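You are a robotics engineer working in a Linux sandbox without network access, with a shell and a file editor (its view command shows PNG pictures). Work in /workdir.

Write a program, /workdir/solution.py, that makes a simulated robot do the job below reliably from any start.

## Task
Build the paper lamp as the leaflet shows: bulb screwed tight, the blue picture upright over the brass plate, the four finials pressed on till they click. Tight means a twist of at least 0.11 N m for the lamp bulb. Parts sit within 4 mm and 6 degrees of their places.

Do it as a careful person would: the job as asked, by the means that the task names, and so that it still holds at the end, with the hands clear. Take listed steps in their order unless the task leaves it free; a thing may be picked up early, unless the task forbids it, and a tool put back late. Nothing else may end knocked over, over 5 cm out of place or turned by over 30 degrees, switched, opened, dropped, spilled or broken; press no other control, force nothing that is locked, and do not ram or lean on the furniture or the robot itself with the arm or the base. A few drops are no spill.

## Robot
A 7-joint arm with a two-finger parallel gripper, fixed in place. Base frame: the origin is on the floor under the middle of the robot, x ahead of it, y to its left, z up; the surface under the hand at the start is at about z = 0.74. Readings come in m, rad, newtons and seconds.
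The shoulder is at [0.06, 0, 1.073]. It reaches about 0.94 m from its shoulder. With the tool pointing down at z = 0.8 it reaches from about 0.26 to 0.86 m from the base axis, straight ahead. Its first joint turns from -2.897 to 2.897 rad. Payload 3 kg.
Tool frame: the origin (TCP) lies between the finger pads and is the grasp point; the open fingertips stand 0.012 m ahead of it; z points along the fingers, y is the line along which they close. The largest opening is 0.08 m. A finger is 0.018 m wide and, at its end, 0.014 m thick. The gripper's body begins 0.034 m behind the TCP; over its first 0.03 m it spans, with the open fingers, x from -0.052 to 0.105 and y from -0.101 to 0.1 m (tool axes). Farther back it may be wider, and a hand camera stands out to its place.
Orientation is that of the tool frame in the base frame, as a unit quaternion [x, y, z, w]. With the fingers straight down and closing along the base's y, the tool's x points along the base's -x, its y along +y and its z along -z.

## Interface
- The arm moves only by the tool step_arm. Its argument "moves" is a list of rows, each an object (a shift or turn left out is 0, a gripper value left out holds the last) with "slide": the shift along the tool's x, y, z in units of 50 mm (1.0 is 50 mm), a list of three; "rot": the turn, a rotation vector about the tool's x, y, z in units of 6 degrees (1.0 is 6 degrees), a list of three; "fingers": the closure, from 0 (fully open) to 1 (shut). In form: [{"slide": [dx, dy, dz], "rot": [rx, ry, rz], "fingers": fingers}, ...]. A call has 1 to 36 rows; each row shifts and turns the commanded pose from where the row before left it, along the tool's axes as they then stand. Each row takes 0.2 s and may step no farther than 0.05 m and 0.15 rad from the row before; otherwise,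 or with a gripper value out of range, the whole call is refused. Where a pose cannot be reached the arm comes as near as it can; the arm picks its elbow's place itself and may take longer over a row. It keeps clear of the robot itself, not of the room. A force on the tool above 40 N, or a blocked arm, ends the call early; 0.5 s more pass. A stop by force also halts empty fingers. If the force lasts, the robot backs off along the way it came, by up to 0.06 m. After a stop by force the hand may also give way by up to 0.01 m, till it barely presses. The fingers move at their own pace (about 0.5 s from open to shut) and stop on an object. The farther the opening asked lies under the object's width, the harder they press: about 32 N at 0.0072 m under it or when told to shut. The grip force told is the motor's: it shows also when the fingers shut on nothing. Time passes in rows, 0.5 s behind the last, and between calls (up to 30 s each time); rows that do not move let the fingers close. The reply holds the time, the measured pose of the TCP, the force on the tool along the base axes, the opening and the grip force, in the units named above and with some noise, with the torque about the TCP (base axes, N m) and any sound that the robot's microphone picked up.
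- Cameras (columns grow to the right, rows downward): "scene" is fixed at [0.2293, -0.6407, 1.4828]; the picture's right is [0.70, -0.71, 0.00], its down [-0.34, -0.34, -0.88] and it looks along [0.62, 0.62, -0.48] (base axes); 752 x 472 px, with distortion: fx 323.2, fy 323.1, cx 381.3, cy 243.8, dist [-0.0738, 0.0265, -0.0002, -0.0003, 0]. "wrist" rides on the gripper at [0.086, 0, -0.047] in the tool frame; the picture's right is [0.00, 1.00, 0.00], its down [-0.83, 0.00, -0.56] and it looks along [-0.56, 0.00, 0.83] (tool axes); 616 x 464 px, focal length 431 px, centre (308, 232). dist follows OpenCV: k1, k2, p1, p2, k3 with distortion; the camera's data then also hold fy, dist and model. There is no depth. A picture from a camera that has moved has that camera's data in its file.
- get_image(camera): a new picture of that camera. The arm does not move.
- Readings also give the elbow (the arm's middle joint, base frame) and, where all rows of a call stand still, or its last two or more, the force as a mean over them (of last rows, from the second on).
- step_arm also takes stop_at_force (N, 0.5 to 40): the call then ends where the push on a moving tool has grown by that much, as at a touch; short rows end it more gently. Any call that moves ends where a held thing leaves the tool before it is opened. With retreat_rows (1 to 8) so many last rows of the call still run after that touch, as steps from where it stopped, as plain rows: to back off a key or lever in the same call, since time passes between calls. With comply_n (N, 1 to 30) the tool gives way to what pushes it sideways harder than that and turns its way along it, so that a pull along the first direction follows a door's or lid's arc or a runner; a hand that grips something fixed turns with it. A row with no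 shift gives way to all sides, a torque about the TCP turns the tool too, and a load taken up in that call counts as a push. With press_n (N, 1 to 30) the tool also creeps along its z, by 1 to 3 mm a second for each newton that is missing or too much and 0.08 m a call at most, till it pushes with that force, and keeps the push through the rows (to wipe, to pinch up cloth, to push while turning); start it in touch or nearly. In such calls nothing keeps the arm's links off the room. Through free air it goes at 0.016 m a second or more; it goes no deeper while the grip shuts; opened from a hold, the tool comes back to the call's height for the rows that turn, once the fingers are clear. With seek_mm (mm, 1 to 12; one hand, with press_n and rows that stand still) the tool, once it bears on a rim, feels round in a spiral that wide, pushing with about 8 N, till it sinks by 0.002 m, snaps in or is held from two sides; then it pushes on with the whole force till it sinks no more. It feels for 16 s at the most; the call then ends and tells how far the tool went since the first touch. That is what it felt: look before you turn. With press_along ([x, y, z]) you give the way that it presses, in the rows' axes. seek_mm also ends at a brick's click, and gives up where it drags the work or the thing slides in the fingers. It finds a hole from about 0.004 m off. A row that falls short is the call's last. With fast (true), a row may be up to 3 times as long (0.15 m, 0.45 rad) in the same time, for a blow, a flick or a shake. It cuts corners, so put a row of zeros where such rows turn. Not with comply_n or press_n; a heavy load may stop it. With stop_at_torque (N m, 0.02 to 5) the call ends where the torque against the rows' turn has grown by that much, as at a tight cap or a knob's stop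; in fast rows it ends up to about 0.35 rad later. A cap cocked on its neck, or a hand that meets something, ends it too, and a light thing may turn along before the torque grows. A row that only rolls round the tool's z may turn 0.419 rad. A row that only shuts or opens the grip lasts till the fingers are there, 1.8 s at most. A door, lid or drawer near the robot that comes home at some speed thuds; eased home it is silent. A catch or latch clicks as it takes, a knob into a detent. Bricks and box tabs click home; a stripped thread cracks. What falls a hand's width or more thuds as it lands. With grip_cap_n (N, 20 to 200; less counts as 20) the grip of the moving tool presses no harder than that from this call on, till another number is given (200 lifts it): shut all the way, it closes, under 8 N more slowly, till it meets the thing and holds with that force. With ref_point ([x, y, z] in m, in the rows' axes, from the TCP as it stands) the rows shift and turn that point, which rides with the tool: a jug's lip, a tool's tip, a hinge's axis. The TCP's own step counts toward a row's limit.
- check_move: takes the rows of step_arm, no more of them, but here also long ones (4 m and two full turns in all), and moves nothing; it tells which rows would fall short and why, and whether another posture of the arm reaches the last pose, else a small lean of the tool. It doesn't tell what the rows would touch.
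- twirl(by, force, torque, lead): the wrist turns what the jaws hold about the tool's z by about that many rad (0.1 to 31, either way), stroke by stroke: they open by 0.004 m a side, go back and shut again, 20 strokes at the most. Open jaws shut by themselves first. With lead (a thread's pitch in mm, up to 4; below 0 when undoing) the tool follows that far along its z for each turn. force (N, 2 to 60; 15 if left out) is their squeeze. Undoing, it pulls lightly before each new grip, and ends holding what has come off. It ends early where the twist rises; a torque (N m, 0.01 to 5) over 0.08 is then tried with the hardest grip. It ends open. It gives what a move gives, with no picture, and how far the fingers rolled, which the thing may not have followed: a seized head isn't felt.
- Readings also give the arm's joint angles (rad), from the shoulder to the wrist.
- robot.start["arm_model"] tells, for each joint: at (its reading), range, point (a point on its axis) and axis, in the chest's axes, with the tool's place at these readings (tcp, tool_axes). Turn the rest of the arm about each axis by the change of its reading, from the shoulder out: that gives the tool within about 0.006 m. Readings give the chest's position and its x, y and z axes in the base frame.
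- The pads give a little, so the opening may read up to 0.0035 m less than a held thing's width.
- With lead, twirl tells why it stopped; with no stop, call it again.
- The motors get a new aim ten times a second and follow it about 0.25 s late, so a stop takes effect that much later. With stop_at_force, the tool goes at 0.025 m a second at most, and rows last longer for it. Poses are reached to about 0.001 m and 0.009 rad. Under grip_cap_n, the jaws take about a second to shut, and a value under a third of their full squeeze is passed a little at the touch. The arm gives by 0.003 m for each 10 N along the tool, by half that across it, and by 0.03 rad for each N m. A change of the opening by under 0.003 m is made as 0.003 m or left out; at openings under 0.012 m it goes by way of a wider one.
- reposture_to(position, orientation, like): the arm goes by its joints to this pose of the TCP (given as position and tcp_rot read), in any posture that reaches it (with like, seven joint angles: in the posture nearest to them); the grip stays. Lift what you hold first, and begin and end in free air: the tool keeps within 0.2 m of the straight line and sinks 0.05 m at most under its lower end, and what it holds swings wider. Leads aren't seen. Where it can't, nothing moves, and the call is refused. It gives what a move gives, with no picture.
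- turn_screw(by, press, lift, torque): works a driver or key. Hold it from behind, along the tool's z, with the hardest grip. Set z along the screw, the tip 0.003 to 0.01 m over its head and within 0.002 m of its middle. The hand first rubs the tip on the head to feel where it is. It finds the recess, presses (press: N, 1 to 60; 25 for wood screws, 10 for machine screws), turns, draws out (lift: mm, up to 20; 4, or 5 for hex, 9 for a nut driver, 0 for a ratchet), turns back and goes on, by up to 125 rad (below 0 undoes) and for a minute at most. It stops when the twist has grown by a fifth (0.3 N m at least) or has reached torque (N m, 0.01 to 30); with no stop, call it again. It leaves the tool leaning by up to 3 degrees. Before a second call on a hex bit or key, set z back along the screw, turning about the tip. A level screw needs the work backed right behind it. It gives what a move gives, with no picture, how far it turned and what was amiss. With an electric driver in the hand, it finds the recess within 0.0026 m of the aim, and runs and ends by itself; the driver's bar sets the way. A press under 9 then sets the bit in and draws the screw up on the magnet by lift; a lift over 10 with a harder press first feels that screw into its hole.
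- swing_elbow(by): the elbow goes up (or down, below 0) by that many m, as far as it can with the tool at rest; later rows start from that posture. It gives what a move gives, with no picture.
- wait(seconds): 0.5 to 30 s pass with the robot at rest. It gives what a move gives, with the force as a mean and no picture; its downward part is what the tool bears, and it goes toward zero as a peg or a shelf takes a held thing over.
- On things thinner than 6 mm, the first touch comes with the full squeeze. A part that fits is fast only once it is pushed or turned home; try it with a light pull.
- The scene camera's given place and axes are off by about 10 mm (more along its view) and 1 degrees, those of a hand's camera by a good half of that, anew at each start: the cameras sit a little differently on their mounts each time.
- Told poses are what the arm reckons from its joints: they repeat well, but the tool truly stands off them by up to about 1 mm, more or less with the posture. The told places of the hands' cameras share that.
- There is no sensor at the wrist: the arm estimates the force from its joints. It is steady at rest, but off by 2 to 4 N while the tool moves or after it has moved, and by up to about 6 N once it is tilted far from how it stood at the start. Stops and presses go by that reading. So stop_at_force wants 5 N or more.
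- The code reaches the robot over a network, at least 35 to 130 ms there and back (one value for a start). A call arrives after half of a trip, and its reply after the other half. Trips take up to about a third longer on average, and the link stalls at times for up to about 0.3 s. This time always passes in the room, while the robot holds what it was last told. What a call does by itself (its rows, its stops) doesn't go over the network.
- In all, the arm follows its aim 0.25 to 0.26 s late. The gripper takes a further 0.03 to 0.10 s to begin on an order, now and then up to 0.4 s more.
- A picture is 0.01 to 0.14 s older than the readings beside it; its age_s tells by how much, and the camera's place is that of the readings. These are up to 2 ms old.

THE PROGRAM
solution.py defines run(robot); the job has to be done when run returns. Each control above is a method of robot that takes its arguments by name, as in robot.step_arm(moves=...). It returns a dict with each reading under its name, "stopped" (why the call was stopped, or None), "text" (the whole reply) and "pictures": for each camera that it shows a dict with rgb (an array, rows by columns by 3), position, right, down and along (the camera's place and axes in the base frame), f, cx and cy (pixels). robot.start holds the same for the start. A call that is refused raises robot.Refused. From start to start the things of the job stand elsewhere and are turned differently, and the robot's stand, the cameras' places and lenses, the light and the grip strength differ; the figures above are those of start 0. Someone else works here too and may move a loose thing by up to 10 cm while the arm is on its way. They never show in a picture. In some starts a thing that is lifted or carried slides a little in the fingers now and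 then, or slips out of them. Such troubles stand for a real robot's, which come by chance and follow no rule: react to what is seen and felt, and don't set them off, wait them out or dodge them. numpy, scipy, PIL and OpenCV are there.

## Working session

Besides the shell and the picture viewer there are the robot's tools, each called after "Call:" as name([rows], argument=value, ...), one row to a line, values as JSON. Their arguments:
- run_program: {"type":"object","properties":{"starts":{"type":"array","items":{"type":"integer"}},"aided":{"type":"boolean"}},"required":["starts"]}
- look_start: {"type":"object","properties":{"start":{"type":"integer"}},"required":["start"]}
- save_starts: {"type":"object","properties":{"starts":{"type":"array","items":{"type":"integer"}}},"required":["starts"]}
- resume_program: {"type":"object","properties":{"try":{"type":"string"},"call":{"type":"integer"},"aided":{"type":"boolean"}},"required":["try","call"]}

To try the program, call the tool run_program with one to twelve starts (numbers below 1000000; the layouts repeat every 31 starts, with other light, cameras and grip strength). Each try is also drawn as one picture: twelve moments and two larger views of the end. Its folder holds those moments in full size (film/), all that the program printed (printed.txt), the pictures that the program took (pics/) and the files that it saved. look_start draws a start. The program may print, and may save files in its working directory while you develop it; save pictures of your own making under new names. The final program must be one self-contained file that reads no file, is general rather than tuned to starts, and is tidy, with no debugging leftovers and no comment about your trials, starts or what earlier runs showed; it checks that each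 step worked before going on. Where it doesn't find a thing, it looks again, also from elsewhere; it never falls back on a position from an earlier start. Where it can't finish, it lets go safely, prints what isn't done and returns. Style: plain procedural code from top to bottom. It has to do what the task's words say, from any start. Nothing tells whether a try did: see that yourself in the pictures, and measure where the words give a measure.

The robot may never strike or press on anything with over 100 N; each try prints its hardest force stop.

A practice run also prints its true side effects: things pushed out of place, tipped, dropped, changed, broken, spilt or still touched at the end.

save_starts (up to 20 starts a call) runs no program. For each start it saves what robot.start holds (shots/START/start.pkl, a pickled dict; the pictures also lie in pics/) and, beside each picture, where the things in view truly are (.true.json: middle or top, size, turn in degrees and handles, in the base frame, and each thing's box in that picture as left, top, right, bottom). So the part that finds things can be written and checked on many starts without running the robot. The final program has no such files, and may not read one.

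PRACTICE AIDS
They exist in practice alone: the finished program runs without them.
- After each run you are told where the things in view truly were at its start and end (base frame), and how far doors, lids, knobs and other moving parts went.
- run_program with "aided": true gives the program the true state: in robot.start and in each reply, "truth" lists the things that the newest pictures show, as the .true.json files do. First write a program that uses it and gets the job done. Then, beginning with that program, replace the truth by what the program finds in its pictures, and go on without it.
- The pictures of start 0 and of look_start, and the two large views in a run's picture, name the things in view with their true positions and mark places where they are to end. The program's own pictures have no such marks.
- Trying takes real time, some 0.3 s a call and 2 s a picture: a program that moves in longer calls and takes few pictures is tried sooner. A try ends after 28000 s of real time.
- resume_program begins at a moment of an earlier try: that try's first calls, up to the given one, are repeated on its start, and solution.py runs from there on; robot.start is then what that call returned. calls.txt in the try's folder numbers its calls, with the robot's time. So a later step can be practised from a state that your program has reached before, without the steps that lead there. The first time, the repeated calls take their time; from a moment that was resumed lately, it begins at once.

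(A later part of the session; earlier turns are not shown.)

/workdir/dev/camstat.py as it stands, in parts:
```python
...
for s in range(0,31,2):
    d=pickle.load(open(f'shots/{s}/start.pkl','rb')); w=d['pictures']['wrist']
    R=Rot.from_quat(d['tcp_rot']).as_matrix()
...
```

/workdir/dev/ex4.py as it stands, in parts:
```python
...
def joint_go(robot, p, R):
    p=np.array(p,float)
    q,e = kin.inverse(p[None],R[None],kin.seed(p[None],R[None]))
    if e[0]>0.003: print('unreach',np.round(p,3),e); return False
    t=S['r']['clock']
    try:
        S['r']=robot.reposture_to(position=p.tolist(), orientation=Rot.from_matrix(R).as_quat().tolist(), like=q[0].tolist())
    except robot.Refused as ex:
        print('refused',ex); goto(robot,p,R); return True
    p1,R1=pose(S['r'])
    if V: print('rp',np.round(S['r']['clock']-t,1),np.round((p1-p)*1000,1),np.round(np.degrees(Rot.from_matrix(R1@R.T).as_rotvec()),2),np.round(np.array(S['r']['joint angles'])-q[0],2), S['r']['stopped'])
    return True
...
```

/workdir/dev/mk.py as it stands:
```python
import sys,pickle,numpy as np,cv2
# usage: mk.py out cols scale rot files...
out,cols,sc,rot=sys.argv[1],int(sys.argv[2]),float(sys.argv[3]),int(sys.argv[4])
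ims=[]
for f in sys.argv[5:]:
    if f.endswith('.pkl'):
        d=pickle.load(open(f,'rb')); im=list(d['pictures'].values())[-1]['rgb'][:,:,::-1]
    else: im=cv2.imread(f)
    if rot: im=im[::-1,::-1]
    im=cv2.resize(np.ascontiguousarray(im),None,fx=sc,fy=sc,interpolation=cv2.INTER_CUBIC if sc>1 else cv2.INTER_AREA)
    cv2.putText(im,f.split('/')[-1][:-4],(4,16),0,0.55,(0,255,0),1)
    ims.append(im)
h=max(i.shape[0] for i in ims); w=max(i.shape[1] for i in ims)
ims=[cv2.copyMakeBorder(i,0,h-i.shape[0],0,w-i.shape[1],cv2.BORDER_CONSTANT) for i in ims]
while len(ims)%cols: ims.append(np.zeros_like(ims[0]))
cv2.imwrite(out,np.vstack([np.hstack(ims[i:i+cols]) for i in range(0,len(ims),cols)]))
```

Call:
run_program(starts=[33,34,37,38,39,45,48,49,58,62], aided=true)

```text
start 33: the program ran to its end; ended at 33 s after 25 calls; force stops 0; side effects: none; picture: runs/008_start33/film.png
truly, at the start (base frame, m): paper lamp base middle [0.614, 0.057, 0.767], turned 178.0 degrees; lamp post middle [0.75, 0.365, 0.847], turned 0.0 degrees; lamp post middle [0.75, 0.315, 0.847], turned -90.0 degrees; lamp post middle [0.75, 0.265, 0.847], turned 90.0 degrees; lamp post middle [0.75, 0.215, 0.847], turned 180.0 degrees; white lattice panel middle [0.763, -0.27, 0.825], turned -90.0 degrees; white lattice panel middle [0.713, -0.27, 0.825], turned -90.0 degrees; white lattice panel middle [0.667, -0.27, 0.825], turned -90.0 degrees; blue picture panel middle [0.613, -0.27, 0.825], turned -90.0 degrees; lamp top frame middle [0.589, 0.359, 0.769], turned 117.0 degrees; lamp bulb middle [0.736, -0.055, 0.755], turned 132.0 degrees; brass finial middle [0.829, 0.019, 0.749], turned -104.0 degrees; brass finial middle [0.481, -0.205, 0.749], turned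 -84.0 degrees; brass finial middle [0.802, -0.196, 0.749], turned 126.0 degrees; brass finial middle [0.643, -0.114, 0.749], turned 92.0 degrees
truly, at the end (base frame, m): paper lamp base middle [0.614, 0.057, 0.767], turned 178.0 degrees; lamp post middle [0.75, 0.365, 0.847], turned 0.0 degrees; lamp post middle [0.75, 0.315, 0.847], turned -90.0 degrees; lamp post middle [0.75, 0.265, 0.847], turned 90.0 degrees; lamp post middle [0.75, 0.215, 0.847], turned 180.0 degrees; white lattice panel middle [0.763, -0.27, 0.825], turned -90.0 degrees; white lattice panel middle [0.713, -0.27, 0.825], turned -90.0 degrees; white lattice panel middle [0.667, -0.27, 0.825], turned -90.0 degrees; blue picture panel middle [0.613, -0.27, 0.825], turned -90.0 degrees; lamp top frame middle [0.589, 0.359, 0.769], turned 117.0 degrees; brass finial middle [0.829, 0.019, 0.749], turned -104.0 degrees; brass finial middle [0.481, -0.205, 0.749], turned -84.0 degrees

start 34: the program ran to its end; ended at 34 s after 25 calls; force stops 0; side effects: none; picture: runs/008_start34/film.png
truly, at the start (base frame, m): paper lamp base middle [0.77, 0.043, 0.767], turned -98.0 degrees; lamp post middle [0.75, 0.515, 0.847], turned 0.0 degrees; lamp post middle [0.75, 0.465, 0.847], turned -90.0 degrees; lamp post middle [0.75, 0.415, 0.847], turned 90.0 degrees; lamp post middle [0.75, 0.365, 0.847], turned 180.0 degrees; white lattice panel middle [0.763, -0.12, 0.825], turned -90.0 degrees; white lattice panel middle [0.713, -0.12, 0.825], turned -90.0 degrees; white lattice panel middle [0.667, -0.12, 0.825], turned -90.0 degrees; blue picture panel middle [0.613, -0.12, 0.825], turned -90.0 degrees; lamp top frame middle [0.607, 0.472, 0.769], turned 61.0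 degrees; lamp bulb middle [0.546, 0.084, 0.755], turned 146.0 degrees; brass finial middle [0.764, 0.18, 0.749], turned -160.0 degrees; brass finial middle [0.727, 0.244, 0.749], turned -5.0 degrees; brass finial middle [0.496, -0.064, 0.749], turned 4.0 degrees; brass finial middle [0.467, -0.125, 0.749], turned 86.0 degrees
truly, at the end (base frame, m): paper lamp base middle [0.77, 0.043, 0.767], turned -98.0 degrees; lamp post middle [0.75, 0.515, 0.847], turned 0.0 degrees; lamp post middle [0.75, 0.465, 0.847], turned -90.0 degrees; lamp post middle [0.75, 0.415, 0.847], turned 90.0 degrees; lamp post middle [0.75, 0.365, 0.847], turned 180.0 degrees; white lattice panel middle [0.763, -0.12, 0.825], turned -90.0 degrees; white lattice panel middle [0.713, -0.12, 0.825], turned -90.0 degrees; white lattice panel middle [0.667, -0.12, 0.825], turned -90.0 degrees; blue picture panel middle [0.613, -0.12, 0.825], turned -90.0 degrees; lamp top frame middle [0.607, 0.472, 0.769], turned 61.0 degrees; lamp bulb middle [0.546, 0.084, 0.755], turned 146.0 degrees; brass finial middle [0.764, 0.18, 0.749], turned -160.0 degrees; brass finial middle [0.727, 0.244, 0.749], turned -5.0 degrees; brass finial middle [0.496, -0.064, 0.749], turned 4.0 degrees; brass finial middle [0.467, -0.125, 0.749], turned 86.0 degrees

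start 37: the program ran to its end; ended at 34 s after 25 calls; force stops 0; side effects: none; picture: runs/008_start37/film.png
truly, at the start (base frame, m): paper lamp base middle [0.723, -0.031, 0.767], turned -81.0 degrees; lamp post middle [0.75, 0.415, 0.847], turned 0.0 degrees; lamp post middle [0.75, 0.365, 0.847], turned -90.0 degrees; lamp post middle [0.75, 0.315, 0.847], turned 90.0 degrees; lamp post middle [0.75, 0.265, 0.847], turned 180.0 degrees; white lattice panel middle [0.763, -0.22, 0.825], turned -90.0 degrees; white lattice panel middle [0.713, -0.22, 0.825], turned -90.0 degrees; white lattice panel middle [0.667, -0.22, 0.825], turned -90.0 degrees; blue picture panel middle [0.613, -0.22, 0.825], turned -90.0 degrees; lamp top frame middle [0.612, 0.47, 0.769], turned -6.0 degrees; brass finial middle [0.764, 0.108, 0.749], turned -118.0 degrees; brass finial middle [0.605, 0.176, 0.749], turned -173.0 degrees; brass finial middle [0.664, 0.173, 0.749], turned -127.0 degrees; brass finial middle [0.56, 0.352, 0.749], turned -78.0 degrees
truly, at the end (base frame, m): paper lamp base middle [0.723, -0.031, 0.767], turned -81.0 degrees; lamp post middle [0.75, 0.415, 0.847], turned 0.0 degrees; lamp post middle [0.75, 0.365, 0.847], turned -90.0 degrees; lamp post middle [0.75, 0.315, 0.847], turned 90.0 degrees; white lattice panel middle [0.763, -0.22, 0.825], turned -90.0 degrees; white lattice panel middle [0.713, -0.22, 0.825], turned -90.0 degrees; white lattice panel middle [0.667, -0.22, 0.825], turned -90.0 degrees; blue picture panel middle [0.613, -0.22, 0.825], turned -90.0 degrees; lamp top frame middle [0.612, 0.47, 0.769], turned -6.0 degrees; brass finial middle [0.605, 0.176, 0.749], turned -173.0 degrees; brass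 finial middle [0.56, 0.352, 0.749], turned -78.0 degrees

start 38: the program ran to its end; ended at 32 s after 25 calls; force stops 0; side effects: none; picture: runs/008_start38/film.png
truly, at the start (base frame, m): paper lamp base middle [0.647, 0.042, 0.767], turned -88.0 degrees; lamp post middle [0.7, 0.515, 0.847], turned 0.0 degrees; lamp post middle [0.7, 0.465, 0.847], turned -90.0 degrees; lamp post middle [0.7, 0.415, 0.847], turned 90.0 degrees; lamp post middle [0.7, 0.365, 0.847], turned 180.0 degrees; white lattice panel middle [0.713, -0.12, 0.825], turned -90.0 degrees; white lattice panel middle [0.663, -0.12, 0.825], turned -90.0 degrees; white lattice panel middle [0.617, -0.12, 0.825], turned -90.0 degrees; blue picture panel middle [0.563, -0.12, 0.825], turned -90.0 degrees; lamp top frame middle [0.517, 0.419, 0.769], turned 11.0 degrees; lamp bulb middle [0.456, 0.129, 0.755], turned -156.0 degrees; brass finial middle [0.609, 0.222, 0.749], turned 20.0 degrees; brass finial middle [0.65, 0.287, 0.749], turned 173.0 degrees; brass finial middle [0.708, 0.182, 0.749], turned -38.0 degrees; brass finial middle [0.765, 0.179, 0.749], turned 79.0 degrees
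truly, at the end (base frame, m): paper lamp base middle [0.647, 0.042, 0.767], turned -88.0 degrees; lamp post middle [0.7, 0.515, 0.847], turned 0.0 degrees; lamp post middle [0.7, 0.465, 0.847], turned -90.0 degrees; lamp post middle [0.7, 0.415, 0.847], turned 90.0 degrees; lamp post middle [0.7, 0.365, 0.847], turned 180.0 degrees; lamp top frame middle [0.517, 0.419, 0.769], turned 11.0 degrees; lamp bulb middle [0.456, 0.129, 0.755], turned -156.0 degrees; brass finial middle [0.609, 0.222, 0.749], turned 20.0 degrees; brass finial middle [0.65, 0.287, 0.749], turned 173.0 degrees; brass finial middle [0.708, 0.182, 0.749], turned -38.0 degrees; brass finial middle [0.765, 0.179, 0.749], turned 79.0 degrees

start 39: the program ran to its end; ended at 32 s after 25 calls; force stops 0; side effects: none; picture: runs/008_start39/film.png
truly, at the start (base frame, m): paper lamp base middle [0.542, 0.212, 0.767], turned 77.0 degrees; lamp post middle [0.65, 0.515, 0.847], turned 0.0 degrees; lamp post middle [0.65, 0.465, 0.847], turned -90.0 degrees; lamp post middle [0.65, 0.415, 0.847], turned 90.0 degrees; lamp post middle [0.65, 0.365, 0.847], turned 180.0 degrees; white lattice panel middle [0.663, -0.12, 0.825], turned -90.0 degrees; white lattice panel middle [0.613, -0.12, 0.825], turned -90.0 degrees; white lattice panel middle [0.567, -0.12, 0.825], turned -90.0 degrees; blue picture panel middle [0.513, -0.12, 0.825], turned -90.0 degrees; lamp top frame middle [0.516, 0.529, 0.769], turned 124.0 degrees; lamp bulb middle [0.4, 0.061, 0.755], turned -16.0 degrees; brass finial middle [0.513, -0.006, 0.749], turned 104.0 degrees; brass finial middle [0.554, 0.377, 0.749], turned 139.0 degrees; brass finial middle [0.699, 0.353, 0.749], turned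 -171.0 degrees; brass finial middle [0.702, 0.028, 0.749], turned -99.0 degrees
truly, at the end (base frame, m): paper lamp base middle [0.542, 0.212, 0.767], turned 77.0 degrees; lamp post middle [0.65, 0.515, 0.847], turned 0.0 degrees; lamp post middle [0.65, 0.465, 0.847], turned -90.0 degrees; lamp post middle [0.65, 0.415, 0.847], turned 90.0 degrees; lamp post middle [0.65, 0.365, 0.847], turned 180.0 degrees; white lattice panel middle [0.663, -0.12, 0.825], turned -90.0 degrees; white lattice panel middle [0.613, -0.12, 0.825], turned -90.0 degrees; white lattice panel middle [0.567, -0.12, 0.825], turned -90.0 degrees; blue picture panel middle [0.513, -0.12, 0.825], turned -90.0 degrees; lamp top frame middle [0.516, 0.529, 0.769], turned 124.0 degrees; lamp bulb middle [0.4, 0.061, 0.755], turned -16.0 degrees; brass finial middle [0.513, -0.006, 0.749], turned 104.0 degrees; brass finial middle [0.554, 0.377, 0.749], turned 139.0 degrees; brass finial middle [0.702, 0.028, 0.749], turned -99.0 degrees

start 45: the program ran to its end; ended at 33 s after 25 calls; force stops 0; side effects: none; picture: runs/008_start45/film.png
truly, at the start (base frame, m): paper lamp base middle [0.658, 0.252, 0.767], turned -98.0 degrees; lamp post middle [0.7, 0.565, 0.847], turned 0.0 degrees; lamp post middle [0.7, 0.515, 0.847], turned -90.0 degrees; lamp post middle [0.7, 0.465, 0.847], turned 90.0 degrees; lamp post middle [0.7, 0.415, 0.847], turned 180.0 degrees; white lattice panel middle [0.713, -0.07, 0.825], turned -90.0 degrees; white lattice panel middle [0.663, -0.07, 0.825], turned -90.0 degrees; white lattice panel middle [0.617, -0.07, 0.825], turned -90.0 degrees; blue picture panel middle [0.563, -0.07, 0.825], turned -90.0 degrees;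 lamp top frame middle [0.511, 0.582, 0.769], turned -170.0 degrees; lamp bulb middle [0.456, 0.234, 0.755], turned 156.0 degrees; brass finial middle [0.582, 0.393, 0.749], turned 136.0 degrees; brass finial middle [0.653, 0.597, 0.749], turned 19.0 degrees; brass finial middle [0.646, 0.408, 0.749], turned 101.0 degrees; brass finial middle [0.706, 0.123, 0.749], turned -112.0 degrees
truly, at the end (base frame, m): lamp post middle [0.7, 0.565, 0.847], turned 0.0 degrees; lamp post middle [0.7, 0.515, 0.847], turned -90.0 degrees; lamp post middle [0.7, 0.465, 0.847], turned 90.0 degrees; white lattice panel middle [0.713, -0.07, 0.825], turned -90.0 degrees; white lattice panel middle [0.663, -0.07, 0.825], turned -90.0 degrees; white lattice panel middle [0.617, -0.07, 0.825], turned -90.0 degrees; blue picture panel middle [0.563, -0.07, 0.825], turned -90.0 degrees; lamp top frame middle [0.511, 0.582, 0.769], turned -170.0 degrees; lamp bulb middle [0.456, 0.234, 0.755], turned 156.0 degrees; brass finial middle [0.582, 0.393, 0.749], turned 136.0 degrees; brass finial middle [0.653, 0.597, 0.749], turned 19.0 degrees; brass finial middle [0.646, 0.408, 0.749], turned 101.0 degrees

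start 48: the program ran to its end; ended at 34 s after 25 calls; force stops 0; side effects: none; picture: runs/008_start48/film.png
truly, at the start (base frame, m): paper lamp base middle [0.77, 0.195, 0.767], turned 102.0 degrees; lamp post middle [0.75, 0.515, 0.847], turned 0.0 degrees; lamp post middle [0.75, 0.465, 0.847], turned -90.0 degrees; lamp post middle [0.75, 0.415, 0.847], turned 90.0 degrees; lamp post middle [0.75, 0.365, 0.847], turned 180.0 degrees; white lattice panel middle [0.763, -0.12, 0.825], turned -90.0 degrees; white lattice panel middle [0.713, -0.12, 0.825], turned -90.0 degrees; white lattice panel middle [0.667, -0.12, 0.825], turned -90.0 degrees; blue picture panel middle [0.613, -0.12, 0.825], turned -90.0 degrees; lamp top frame middle [0.613, 0.454, 0.769], turned 62.0 degrees; lamp bulb middle [0.891, -0.158, 0.755], turned -16.0 degrees; brass finial middle [0.478, 0.401, 0.749], turned -48.0 degrees; brass finial middle [0.759, 0.02, 0.749], turned 152.0 degrees; brass finial middle [0.731, -0.029, 0.749], turned 47.0 degrees; brass finial middle [0.644, 0.046, 0.749], turned -4.0 degrees
truly, at the end (base frame, m): paper lamp base middle [0.77, 0.195, 0.767], turned 102.0 degrees; lamp post middle [0.75, 0.515, 0.847], turned 0.0 degrees; lamp post middle [0.75, 0.465, 0.847], turned -90.0 degrees; lamp post middle [0.75, 0.415, 0.847], turned 90.0 degrees; lamp post middle [0.75, 0.365, 0.847], turned 180.0 degrees; white lattice panel middle [0.667, -0.12, 0.825], turned -90.0 degrees; blue picture panel middle [0.613, -0.12, 0.825], turned -90.0 degrees; lamp top frame middle [0.613, 0.454, 0.769], turned 62.0 degrees; brass finial middle [0.478, 0.401, 0.749], turned -48.0 degrees

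start 49: the program ran to its end; ended at 34 s after 25 calls; force stops 0; side effects: none; picture: runs/008_start49/film.png
truly, at the start (base frame, m): paper lamp base middle [0.532, 0.285, 0.767], turned 166.0 degrees; lamp post middle [0.7, 0.515, 0.847], turned 0.0 degrees; lamp post middle [0.7, 0.465, 0.847], turned -90.0 degrees; lamp post middle [0.7, 0.415, 0.847], turned 90.0 degrees; lamp post middle [0.7, 0.365, 0.847], turned 180.0 degrees; white lattice panel middle [0.713, -0.12, 0.825], turned -90.0 degrees; white lattice panel middle [0.663, -0.12, 0.825], turned -90.0 degrees; white lattice panel middle [0.617, -0.12, 0.825], turned -90.0 degrees; blue picture panel middle [0.563, -0.12, 0.825], turned -90.0 degrees; lamp top frame middle [0.498, 0.554, 0.769], turned 143.0 degrees; lamp bulb middle [0.62, 0.141, 0.755], turned 157.0 degrees; brass finial middle [0.505, -0.058, 0.749], turned 168.0 degrees; brass finial middle [0.65, 0.449, 0.749], turned 157.0 degrees; brass finial middle [0.533, 0.106, 0.749], turned 45.0 degrees; brass finial middle [0.702, 0.303, 0.749], turned -10.0 degrees
truly, at the end (base frame, m): paper lamp base middle [0.532, 0.285, 0.767], turned 166.0 degrees; lamp post middle [0.7, 0.515, 0.847], turned 0.0 degrees; lamp post middle [0.7, 0.465, 0.847], turned -90.0 degrees; lamp post middle [0.7, 0.415, 0.847], turned 90.0 degrees; lamp post middle [0.7, 0.365, 0.847], turned 180.0 degrees; white lattice panel middle [0.713, -0.12, 0.825], turned -90.0 degrees; white lattice panel middle [0.663, -0.12, 0.825], turned -90.0 degrees; white lattice panel middle [0.617, -0.12, 0.825], turned -90.0 degrees; blue picture panel middle [0.563, -0.12, 0.825], turned -90.0 degrees; lamp top frame middle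 [0.498, 0.554, 0.769], turned 143.0 degrees; lamp bulb middle [0.62, 0.141, 0.755], turned 157.0 degrees; brass finial middle [0.505, -0.058, 0.749], turned 168.0 degrees; brass finial middle [0.65, 0.449, 0.749], turned 157.0 degrees; brass finial middle [0.533, 0.106, 0.749], turned 45.0 degrees; brass finial middle [0.702, 0.303, 0.749], turned -10.0 degrees

start 58: the program ran to its end; ended at 32 s after 21 calls; force stops 0; side effects: none; picture: runs/008_start58/film.png
truly, at the start (base frame, m): paper lamp base middle [0.838, 0.08, 0.767], turned 59.0 degrees; lamp post middle [0.8, 0.415, 0.847], turned 0.0 degrees; lamp post middle [0.8, 0.365, 0.847], turned -90.0 degrees; lamp post middle [0.8, 0.315, 0.847], turned 90.0 degrees; lamp post middle [0.8, 0.265, 0.847], turned 180.0 degrees; white lattice panel middle [0.813, -0.22, 0.825], turned -90.0 degrees; white lattice panel middle [0.763, -0.22, 0.825], turned -90.0 degrees; white lattice panel middle [0.717, -0.22, 0.825], turned -90.0 degrees; blue picture panel middle [0.663, -0.22, 0.825], turned -90.0 degrees; lamp top frame middle [0.638, 0.404, 0.769], turned -143.0 degrees; lamp bulb middle [0.666, -0.064, 0.755], turned 53.0 degrees; brass finial middle [0.538, 0.196, 0.749], turned 152.0 degrees; brass finial middle [0.645, 0.02, 0.749], turned -62.0 degrees; brass finial middle [0.544, 0.024, 0.749], turned -82.0 degrees; brass finial middle [0.634, 0.12, 0.749], turned 154.0 degrees
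truly, at the end (base frame, m): paper lamp base middle [0.838, 0.08, 0.767], turned 59.0 degrees; lamp post middle [0.8, 0.415, 0.847], turned 0.0 degrees; lamp post middle [0.8, 0.365, 0.847], turned -90.0 degrees; lamp post middle [0.8, 0.315, 0.847], turned 90.0 degrees; lamp post middle [0.8, 0.265, 0.847], turned 180.0 degrees; white lattice panel middle [0.813, -0.22, 0.825], turned -90.0 degrees; white lattice panel middle [0.717, -0.22, 0.825], turned -90.0 degrees; blue picture panel middle [0.663, -0.22, 0.825], turned -90.0 degrees; lamp top frame middle [0.638, 0.404, 0.769], turned -143.0 degrees; lamp bulb middle [0.666, -0.064, 0.755], turned 53.0 degrees; brass finial middle [0.538, 0.196, 0.749], turned 152.0 degrees; brass finial middle [0.645, 0.02, 0.749], turned -62.0 degrees; brass finial middle [0.544, 0.024, 0.749], turned -82.0 degrees; brass finial middle [0.634, 0.12, 0.749], turned 154.0 degrees
unreach [ 0.85  -0.046  1.035] [0.0034835]
unreach [0.826 0.206 1.035] [0.00514422]

start 62: the program ran to its end; ended at 34 s after 25 calls; force stops 0; side effects: none; picture: runs/008_start62/film.png
truly, at the start (base frame, m): paper lamp base middle [0.605, -0.013, 0.767], turned 91.0 degrees; lamp post middle [0.7, 0.365, 0.847], turned 0.0 degrees; lamp post middle [0.7, 0.315, 0.847], turned -90.0 degrees; lamp post middle [0.7, 0.265, 0.847], turned 90.0 degrees; lamp post middle [0.7, 0.215, 0.847], turned 180.0 degrees; white lattice panel middle [0.713, -0.27, 0.825], turned -90.0 degrees; white lattice panel middle [0.663, -0.27, 0.825], turned -90.0 degrees; white lattice panel middle [0.617, -0.27, 0.825], turned -90.0 degrees; blue picture panel middle [0.563, -0.27, 0.825], turned -90.0 degrees; lamp top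 frame middle [0.549, 0.401, 0.769], turned -4.0 degrees; lamp bulb middle [0.487, -0.247, 0.755], turned -71.0 degrees; brass finial middle [0.454, 0.196, 0.749], turned -39.0 degrees; brass finial middle [0.567, 0.148, 0.749], turned 143.0 degrees; brass finial middle [0.68, 0.107, 0.749], turned -169.0 degrees; brass finial middle [0.488, -0.082, 0.749], turned -15.0 degrees
truly, at the end (base frame, m): paper lamp base middle [0.605, -0.013, 0.767], turned 91.0 degrees; lamp post middle [0.7, 0.365, 0.847], turned 0.0 degrees; lamp post middle [0.7, 0.315, 0.847], turned -90.0 degrees; lamp post middle [0.7, 0.265, 0.847], turned 90.0 degrees; lamp post middle [0.7, 0.215, 0.847], turned 180.0 degrees; lamp top frame middle [0.549, 0.401, 0.769], turned -4.0 degrees; brass finial middle [0.454, 0.196, 0.749], turned -39.0 degrees
```

```bash
cd /workdir; L=""; for s in 008_start37 008_start39 008_start45 007_start52; do for n in s0 s1 s2 b2; do L="$L runs/$s/$n.pkl"; done; done; python3 dev/mk.py dev/v.png 4 0.75 0 $L; df -h /workdir | tail -1
```

```text
/dev/vda        252G  1.8G   80G   3% /
```

View /workdir/dev/v.png

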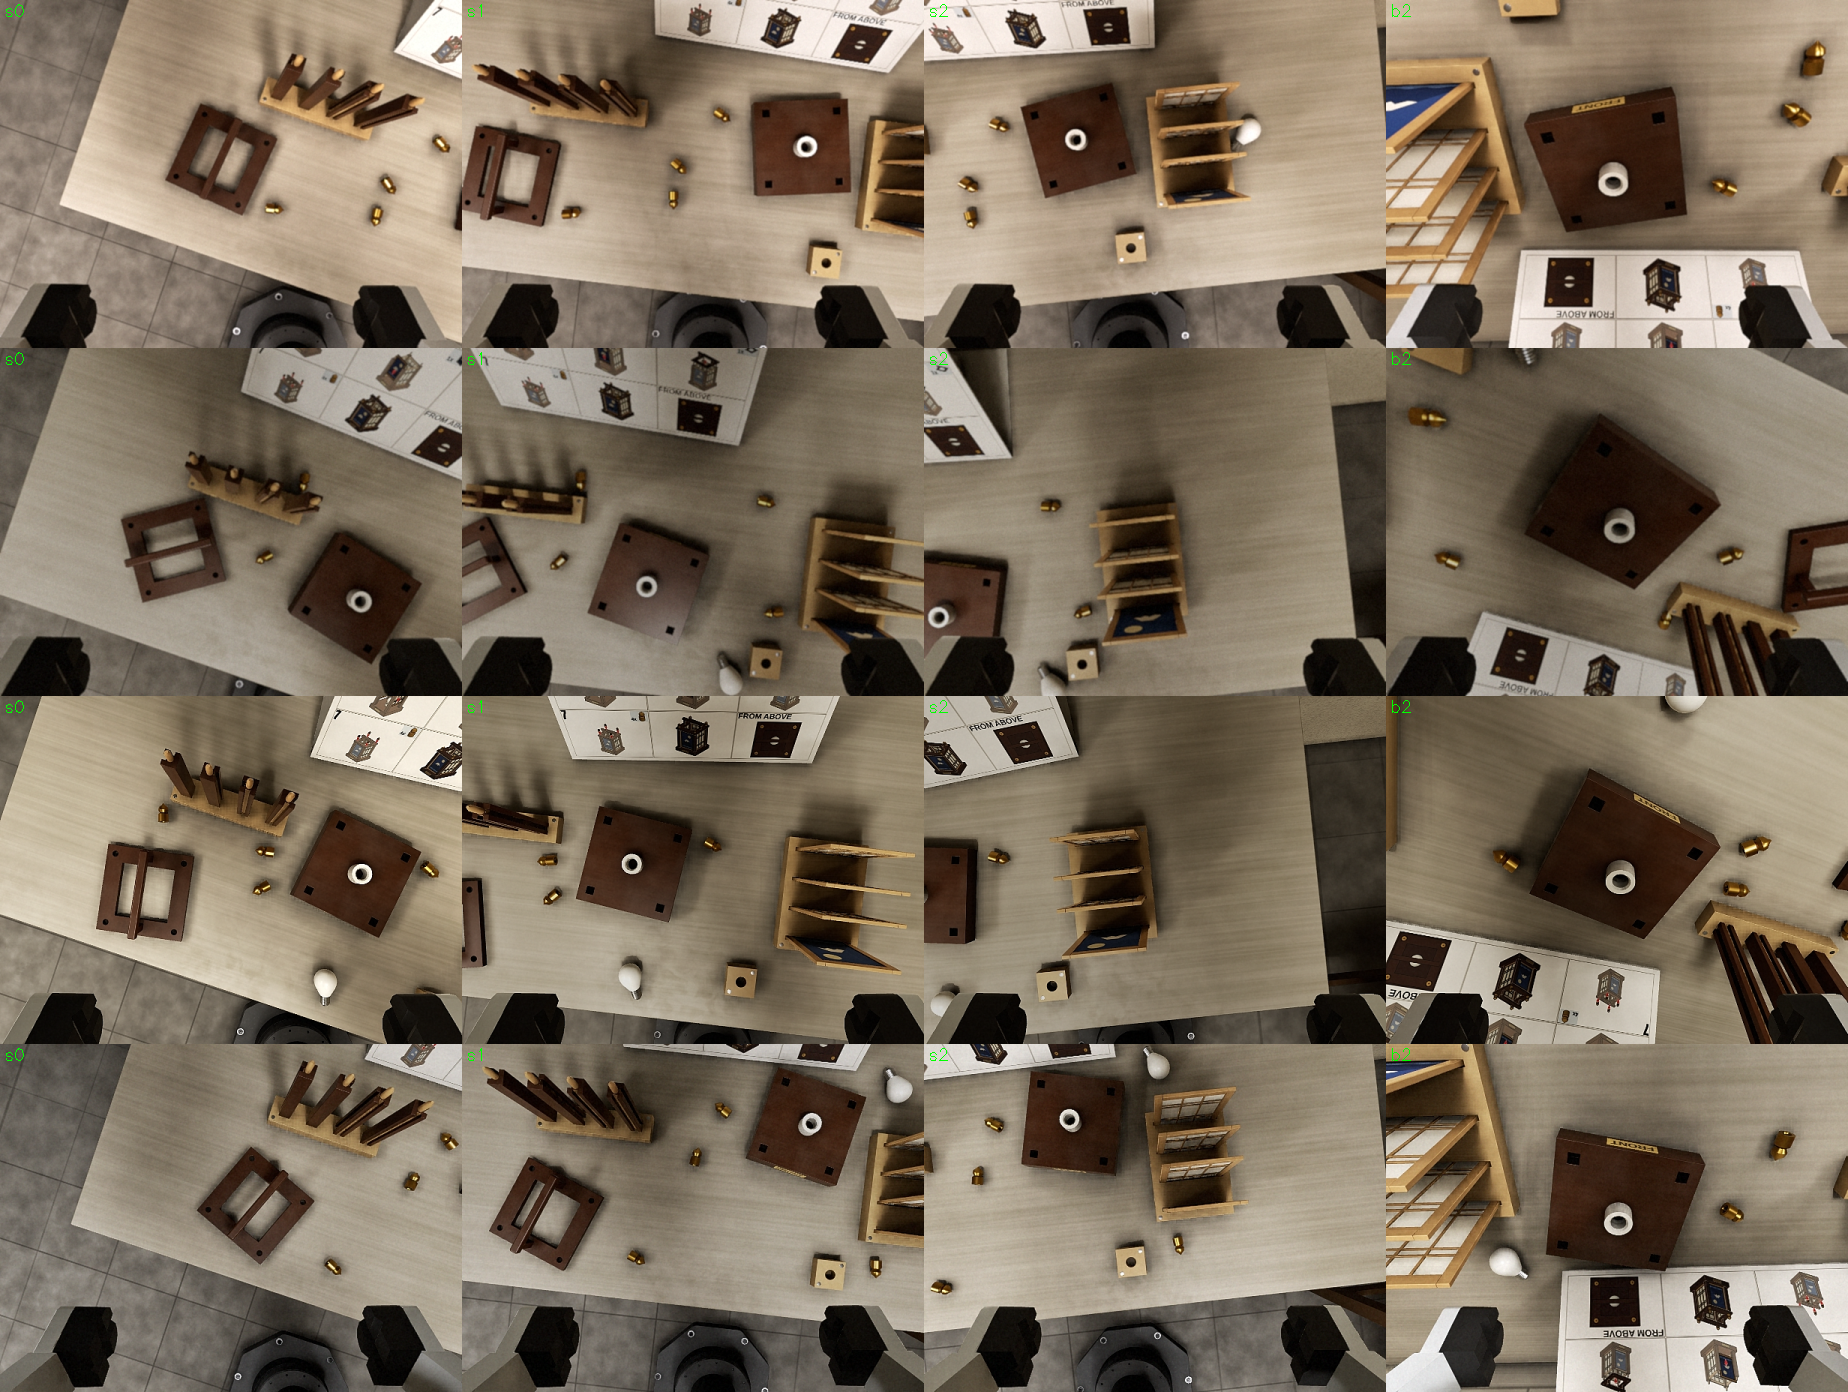

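```bash
cd /workdir; cat > dev/vis.py <<'E'
import numpy as np, cv2, pickle
from scipy.spatial.transform import Rotation
TABLE=0.74
EYE = np.zeros(7)
def rot(v): return Rotation.from_rotvec(v).as_matrix()
def yawed(a): return rot([0,0,a])
def unit(v): return v/np.maximum(np.linalg.norm(v,axis=-1,keepdims=True),1e-12)
def load(f):
    d=pickle.load(open(f,'rb')); p=d['pictures']['wrist']
    v=dict(rgb=p['rgb'],told=np.array(p['position']),axes=Rotation.from_matrix(np.array([p['right'],p['down'],p['along']]).T).as_matrix(),f=p['f'],c=np.array([p['cx'],p['cy']]),read=d.get('read'),truth=d.get('truth'))
    im=cv2.GaussianBlur(p['rgb'].astype(np.float32),(0,0),0.8)
    v['smooth']=im
    v['dark']=-im.mean(2)/np.median(im.mean(2)); v['bright']=-v['dark']
    v['warm']=3*(im[...,0]-im[...,2])/(im.sum(2)+30)
    return v
def camera(v,eye=None):
    eye=EYE if eye is None else eye
    return v['told']+v['axes']@eye[:3], v['axes']@rot(eye[3:6]), v['f']*(1+eye[6])
def project(v,P,eye=None):
    C,A,f=camera(v,eye); Q=(P-C)@A
    return v['c']-0.5+f*Q[...,:2]/np.maximum(Q[...,2:],1e-3)
def rays(v,px):
    C,A,f=camera(v); px=np.asarray(px,float)
    return C, np.concatenate([(px-v['c']+0.5)/f,np.ones(px.shape[:-1]+(1,))],-1)@A.T
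def onplane(v,px,z):
    C,d=rays(v,px); return C+d*((z-C[2])/d[...,2:])
def sample(im,px):
    px=px.astype(np.float32)
    return cv2.remap(im,px[...,0],px[...,1],cv2.INTER_LINEAR,borderMode=cv2.BORDER_REPLICATE)
def box_edges(eye,c,half,step=0.008):
    P=[];M=[];ok=[]
    for k in range(3):
        i,j=(k+1)%3,(k+2)%3; n=step if isinstance(step,int) else 8
        for a in (-1,1):
            for b in (-1,1):
                p=np.zeros((n,3)); p[:,k]=np.linspace(-0.85,0.85,n)*half[k]; p[:,i]=a*half[i]; p[:,j]=b*half[j]; p+=c
                d=eye-p[0]; m=np.cross(np.eye(3)[k],d); m*=np.sign(m[i]*a+m[j]*b)
                P.append(p); M.append(np.tile(m,(n,1))); ok.append(np.full(n,(d[i]*a>0)!=(d[j]*b>0)))
    return np.vstack(P),np.vstack(M),np.hstack(ok)
def loop_edges(eye,pts,normals):
    T=np.cross([0,0,1.],normals); m=np.cross(T,eye-pts); m*=np.sign((m*normals).sum(1))[:,None]
    return pts,m,eye[2]>pts[:,2]
def square(c,h,n):
    t=np.linspace(-0.6,0.6,n); P=[];N=[]
    for nx,ny in ((1,0),(0,1),(-1,0),(0,-1)):
        P.append(np.array(c)+h*np.c_[nx-ny*t,ny+nx*t,0*t]); N.append(np.tile([nx,ny,0.],(n,1)))
    return np.vstack(P),np.vstack(N)
def circle(c,r,n):
    a=np.arange(n)*2*np.pi/n; N=np.c_[np.cos(a),np.sin(a),0*a]; return np.array(c)+r*N,N
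def lathe_edges(eye,c,prof,n):
    prof=np.array(prof,float); t=(np.arange(n)+0.5)/n
    zr=(prof[:-1,None]*(1-t[:,None])+prof[1:,None]*t[:,None]).reshape(-1,2); d=np.repeat(unit(np.diff(prof,axis=0)),n,0)
    e=eye-c; rho=np.hypot(*e[:2]); az=np.arctan2(e[1],e[0])
    cs=(zr[:,1]*d[:,0]+d[:,1]*(e[2]-zr[:,0]))/(d[:,0]*rho+1e-9)
    a=az+np.outer([1,-1],np.arccos(np.clip(cs,-1,1))).ravel(); zr=np.tile(zr,(2,1)); d=np.tile(d,(2,1))
    return c+np.c_[zr[:,1]*np.cos(a),zr[:,1]*np.sin(a),zr[:,0]],np.c_[d[:,0]*np.cos(a),d[:,0]*np.sin(a),-d[:,1]],np.tile(np.abs(cs)<0.98,2)
def place(R,t,eye,make):
    return [(P@R.T+t,M@R.T,ok,ch) for (P,M,ok),ch in make(R.T@(eye-t))]
def find_edges(v,groups,reach):
    C,A,f=camera(v); T=[];N=[];W=[]
    for P,M,ok,ch in groups:
        px=project(v,P); n=unit(M@A[:,:2]); off=np.arange(-reach-1.5,reach+1.6,0.5)
        line=px[:,None]+off[:,None]*n[:,None]; side=n[:,None,::-1]*[1.2,-1.2]
        pr=sum(sample(v[ch],line+k*side) for k in (-1,0,1))/3
        g=pr[:,:-4]-pr[:,4:]; o=off[2:-2]
        i=1+np.argmax((g*np.exp(-0.5*(o/reach)**2))[:,1:-1],1); k=np.arange(len(i))
        for _ in range(2): i=np.clip(i+np.argmax(np.c_[g[k,i-1],g[k,i],g[k,i+1]],1)-1,1,len(o)-2)
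        a,b,c=g[k,i-1],g[k,i],g[k,i+1]
        s=o[i]+0.25*np.clip((a-c)/np.minimum(a-2*b+c,-1e-9),-2,2)
        ins=(px>3).all(1)&(px<np.array(v['rgb'].shape[1::-1])-4).all(1)
        T.append(px+s[:,None]*n); N.append(n); W.append(ok*ins*(b>=np.maximum(a,c))*np.clip(b/0.06,0,1)**2)
    return np.vstack(T),np.vstack(N),np.hstack(W)
def fit(model,x0,sig,views,reaches,eyesig=None,dbg=None):
    x=np.array(x0,float); nx=len(x); sig=np.array(sig,float)
    for reach in reaches:
        J=[];r=[];W=[]
        for v in views:
            C=camera(v)[0]; g=model(x,C); T,N,w=find_edges(v,g,reach); k=w>0; T,N=T[k],N[k]
            pts=lambda g:np.vstack([a[0] for a in g])[k]
            P=pts(g); res=lambda P,eye=None:((project(v,P,eye)-T)*N).sum(1); r0=res(P)
            cols=[(res(pts(model(x+1e-5*np.eye(nx)[i],C)))-r0)/1e-5 for i in range(nx)]
            if eyesig is not None: cols+=[(res(P,EYE+1e-5*np.eye(7)[i])-r0)/1e-5 for i in range(7)]
            J.append(np.array(cols).T); r.append(r0); W.append(w[k])
        parts=[len(a) for a in r]
        J=np.vstack(J); r=np.hstack(r); W=np.hstack(W)
        pr=x-x0; ps=sig
        if eyesig is not None: pr=np.r_[pr,EYE]; ps=np.r_[sig,eyesig]
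        d=np.zeros(len(ps))
        for sc in np.geomspace(reach,max(0.5,reach/5),6):
            w=W/(1+((r+J@d)/sc)**2)**2
            H=J.T@(J*w[:,None])+np.diag(ps**-2.); d=-np.linalg.solve(H,J.T@(w*r)+pr/ps**2)
        x+=d[:nx]
        if eyesig is not None: EYE[:]+=d[nx:]
    e=r+J@d
    return x,np.sqrt(np.diag(np.linalg.inv(H))),[round(float(np.median(np.abs(a))),2) if len(a) else -1 for a in np.split(e,np.cumsum(parts)[:-1])]
def draw(v,groups,sc=2):
    im=cv2.resize(np.ascontiguousarray(v['rgb'][:,:,::-1]),None,fx=sc,fy=sc,interpolation=cv2.INTER_CUBIC)
    for P,M,ok,ch in groups:
        for p in project(v,P[ok]): cv2.circle(im,tuple(int(a) for a in np.round(((p+0.5)*sc-0.5)*4)),4,(0,255,0),-1,cv2.LINE_AA,2)
    return im
def ortho(v,o,u,w,half,res=0.0002,grid=0.01):
    a=np.arange(-half[0],half[0],res); b=np.arange(half[1],-half[1],-res)
    P=np.array(o)+a[None,:,None]*np.array(u)+b[:,None,None]*np.array(w)
    px=project(v,P).astype(np.float32)
    im=cv2.remap(np.ascontiguousarray(v['rgb'][:,:,::-1]),px[...,0],px[...,1],cv2.INTER_CUBIC)
    im=(255*(im/255.)**0.7).astype(np.uint8); g=im.copy()
    for t in np.arange(-round(half[0]/grid),round(half[0]/grid)+1)*grid:
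        x=int(round((t+half[0])/res)); cv2.line(g,(x,0),(x,len(b)),(255,255,0) if abs(t)>1e-9 else (0,0,255),1)
    for t in np.arange(-round(half[1]/grid),round(half[1]/grid)+1)*grid:
        y=int(round((half[1]-t)/res)); cv2.line(g,(0,y),(len(a),y),(255,255,0) if abs(t)>1e-9 else (0,0,255),1)
    return cv2.addWeighted(im,0.65,g,0.35,0)
E
cat > dev/cal1.py <<'E'
import sys; sys.path.insert(0,'dev')
from vis import *
import glob,json
np.set_printoptions(precision=4,suppress=True,linewidth=170)
def base_model(x,eye):
    X,Y,Z,yaw,half,H,off,hole,sr,sh=x
    def make(e):
        g=[(box_edges(e,np.array([0,0,H/2]),np.array([half,half,H/2]),14),'dark')]
        for a in (-1,1):
            for b in (-1,1): g.append((loop_edges(e,*square([a*off,b*off,H],hole,4)),'dark'))
        P,N=circle([0,0,sh],sr,24); P,M,ok=loop_edges(e,P,N); g.append(((P,M,ok&(((e-P)*N).sum(1)<0)),'bright'))
        g.append((lathe_edges(e,np.zeros(3),[(H+0.002,sr),(sh-0.002,sr)],4),'bright'))
        return g
    return place(yawed(yaw),np.array([X,Y,Z]),eye,make)
def calib(d,names,free=True):
    EYE[:]=0
    s=int(d.split('start')[1])%31
    tr=[t for c in('scene','wrist') for t in json.load(open(f'shots/{s}/pics/000_{c}.true.json'))['things'] if t['name']=='paper lamp base'][0]
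    V=[load(f) for n in names for f in glob.glob(f'{d}/{n}.pkl')]
    x0=[*tr['centre'][:2],0.74,np.radians(tr['yaw']),0.08,0.03,0.06,0.0065,0.0165,0.054]
    es=[.006]*3+[.012]*3+[1e-5]
    x,sd,e=fit(base_model,x0,[.003,.003,.001,.02]+[1e-6]*6,V,[24,16,10,6],es)
    x,sd,e=fit(base_model,x,[.003,.003,.002,.02]+[2e-3]*6,V,[5,3,2,2,2],es[:6]+[0.01 if free else 1e-5])
    print(d[5:],(x[:3]-x0[:3])*1000,x[4:]*1000,'eye',np.round(EYE[:3]*1000,1),np.round(np.degrees(EYE[3:6]),2),round(EYE[6],4),e)
    return x,V
if __name__=='__main__':
    np.set_printoptions(precision=2)
    calib('runs/006_start0',['b?'])
    for d in sorted(glob.glob('runs/00[78]_*')): calib(d,['b?','s1'])
E
python3 dev/cal1.py
```

```text
006_start0 [ 0.23 -0.26  3.44] [80.26 30.42 60.36  6.47 16.28 51.15] eye [-3.2 -0.5  5.5] [ 0.35 -0.86  0.44] 0.004 [0.19, 0.22, 0.18, 0.11, 0.29, 0.11, 0.19, 0.24, 0.2]
007_start52 [-0.04  1.58  1.36] [79.45 30.32 59.74  6.43 16.03 51.  ] eye [-0.6  5.2 -4.2] [-0.01  0.11  0.04] -0.0035 [0.22, 0.18, 0.11, 0.22, 0.11]
008_start33 [0.04 0.92 4.  ] [79.58 29.99 59.8   6.54 16.   50.47] eye [-4.4 -5.4  3.7] [-0.31 -0.32 -0.18] 0.0017 [0.13, 0.12, 0.19, 0.11, 0.15]
008_start34 [ 0.03 -1.44  3.21] [79.6  30.2  59.93  6.41 16.2  50.93] eye [-2.5  4.2  5.3] [0.11 0.36 0.36] -0.0017 [0.11, 0.11, 0.17, 0.12, 0.18]
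008_start37 [-0.81 -0.17  2.52] [79.99 30.42 60.25  6.29 16.44 51.43] eye [2.5 0.3 1.8] [-0.17  0.07 -0.14] -0.01 [0.17, 0.1, 0.17, 0.18, 0.17]
008_start38 [-0.4  -0.25  3.25] [79.22 30.14 59.72  6.22 16.36 50.9 ] eye [ 2.2  0.8 -6.3] [0.57 0.36 0.47] 0.0006 [0.26, 0.14, 0.14, 0.11, 0.22]
008_start39 [-0.3  -0.29  3.13] [79.82 30.41 60.14  6.34 16.39 51.33] eye [-0.8  3.4  9.9] [ 0.07 -0.13 -0.25] -0.0025 [0.2, 0.16, 0.16, 0.18, 0.14]
008_start45 [-0.78  1.03  2.62] [79.6  30.21 59.82  6.48 16.03 50.67] eye [-3.9 -0.2  8.8] [ 0.16  0.01 -0.19] 0.0012 [0.12, 0.21, 0.12, 0.14, 0.07]
008_start48 [-1.33  1.12  4.01] [79.89 30.32 60.27  6.37 16.41 51.19] eye [-7.9  2.9  7.2] [ 0.3   0.82 -0.93] -0.0066 [0.27, 0.13, 0.23, 0.25, 0.25]
008_start49 [ 0.17 -1.17  2.6 ] [79.5  30.51 59.8   6.38 16.19 51.24] eye [-0.3 -6.  10.1] [-0.79 -0.48  0.11] 0.0074 [0.28, 0.2, 0.15, 0.14, 0.11]
008_start58 [ 0.71 -0.94  0.02] [79.54 30.62 59.84  6.38 16.16 51.79] eye [-0.4  1.6  0.8] [-0.47 -0.02 -0.11] 0.003 [0.13, 0.15, 0.12]
008_start62 [-0.35 -0.29  2.66] [79.83 30.11 60.07  6.47 16.22 50.86] eye [ 1.5  4.  -5.1] [-0.04  0.28  0.11] -0.0017 [0.14, 0.11, 0.13, 0.11, 0.09]
```

```bash
cd /workdir; cat > dev/meas.py <<'E'
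import sys; sys.path.insert(0,'dev')
from cal1 import *
x,V=calib('runs/006_start0',['b?'],False)
L=lambda n,r='006':load(f'runs/{r}_start0/{n}.pkl')
X,Y,Z=np.eye(3)
def d(a): a=np.radians(a); return np.array([np.cos(a),np.sin(a),0])
ims=[]
# posts: peg plane x=0.70 ; top plane
ims.append(ortho(L('p1'),[0.70,0.29,0.93],-Y,Z,(0.05,0.03),0.000125,0.005))
ims.append(ortho(L('p1','004'),[0.70,0.29,0.92],-Y,X,(0.05,0.03),0.000125,0.005))
ims.append(ortho(L('n0'),[0.454,0.196,0.749],d(-39),d(51),(0.025,0.015),0.0000625,0.005))
ims.append(ortho(L('u1'),[0.487,-0.247,0.757],d(-161),d(-71),(0.05,0.03),0.000125,0.005))
ims.append(ortho(L('f0'),[0.549,0.401,0.75],d(-4),d(86),(0.1,0.09),0.00025,0.01))
ims.append(ortho(L('f1'),[0.549,0.401,0.79]-0.007*d(86),d(-4),Z,(0.1,0.06),0.00025,0.01))
ims=[cv2.copyMakeBorder(i,0,0,0,800-i.shape[1],0) if i.shape[1]<800 else i[:,:800] for i in ims]
ims[5]=cv2.copyMakeBorder(ims[5],0,ims[4].shape[0]-ims[5].shape[0],0,0,0)
cv2.imwrite('dev/v.png',np.vstack([np.hstack([a[:min(len(a),len(b))],b[:min(len(a),len(b))]]) for a,b in zip(ims[::2],ims[1::2])]))
E
python3 dev/meas.py
```

```text
006_start0 [ 0.228  -0.2616  3.3485] [80.5291 30.5491 60.5594  6.4945 16.3335 51.3177] eye [-3.2 -0.4  5.7] [ 0.37 -0.86  0.44] 0.0 [0.21, 0.25, 0.18, 0.11, 0.3, 0.11, 0.21, 0.25, 0.2]
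```

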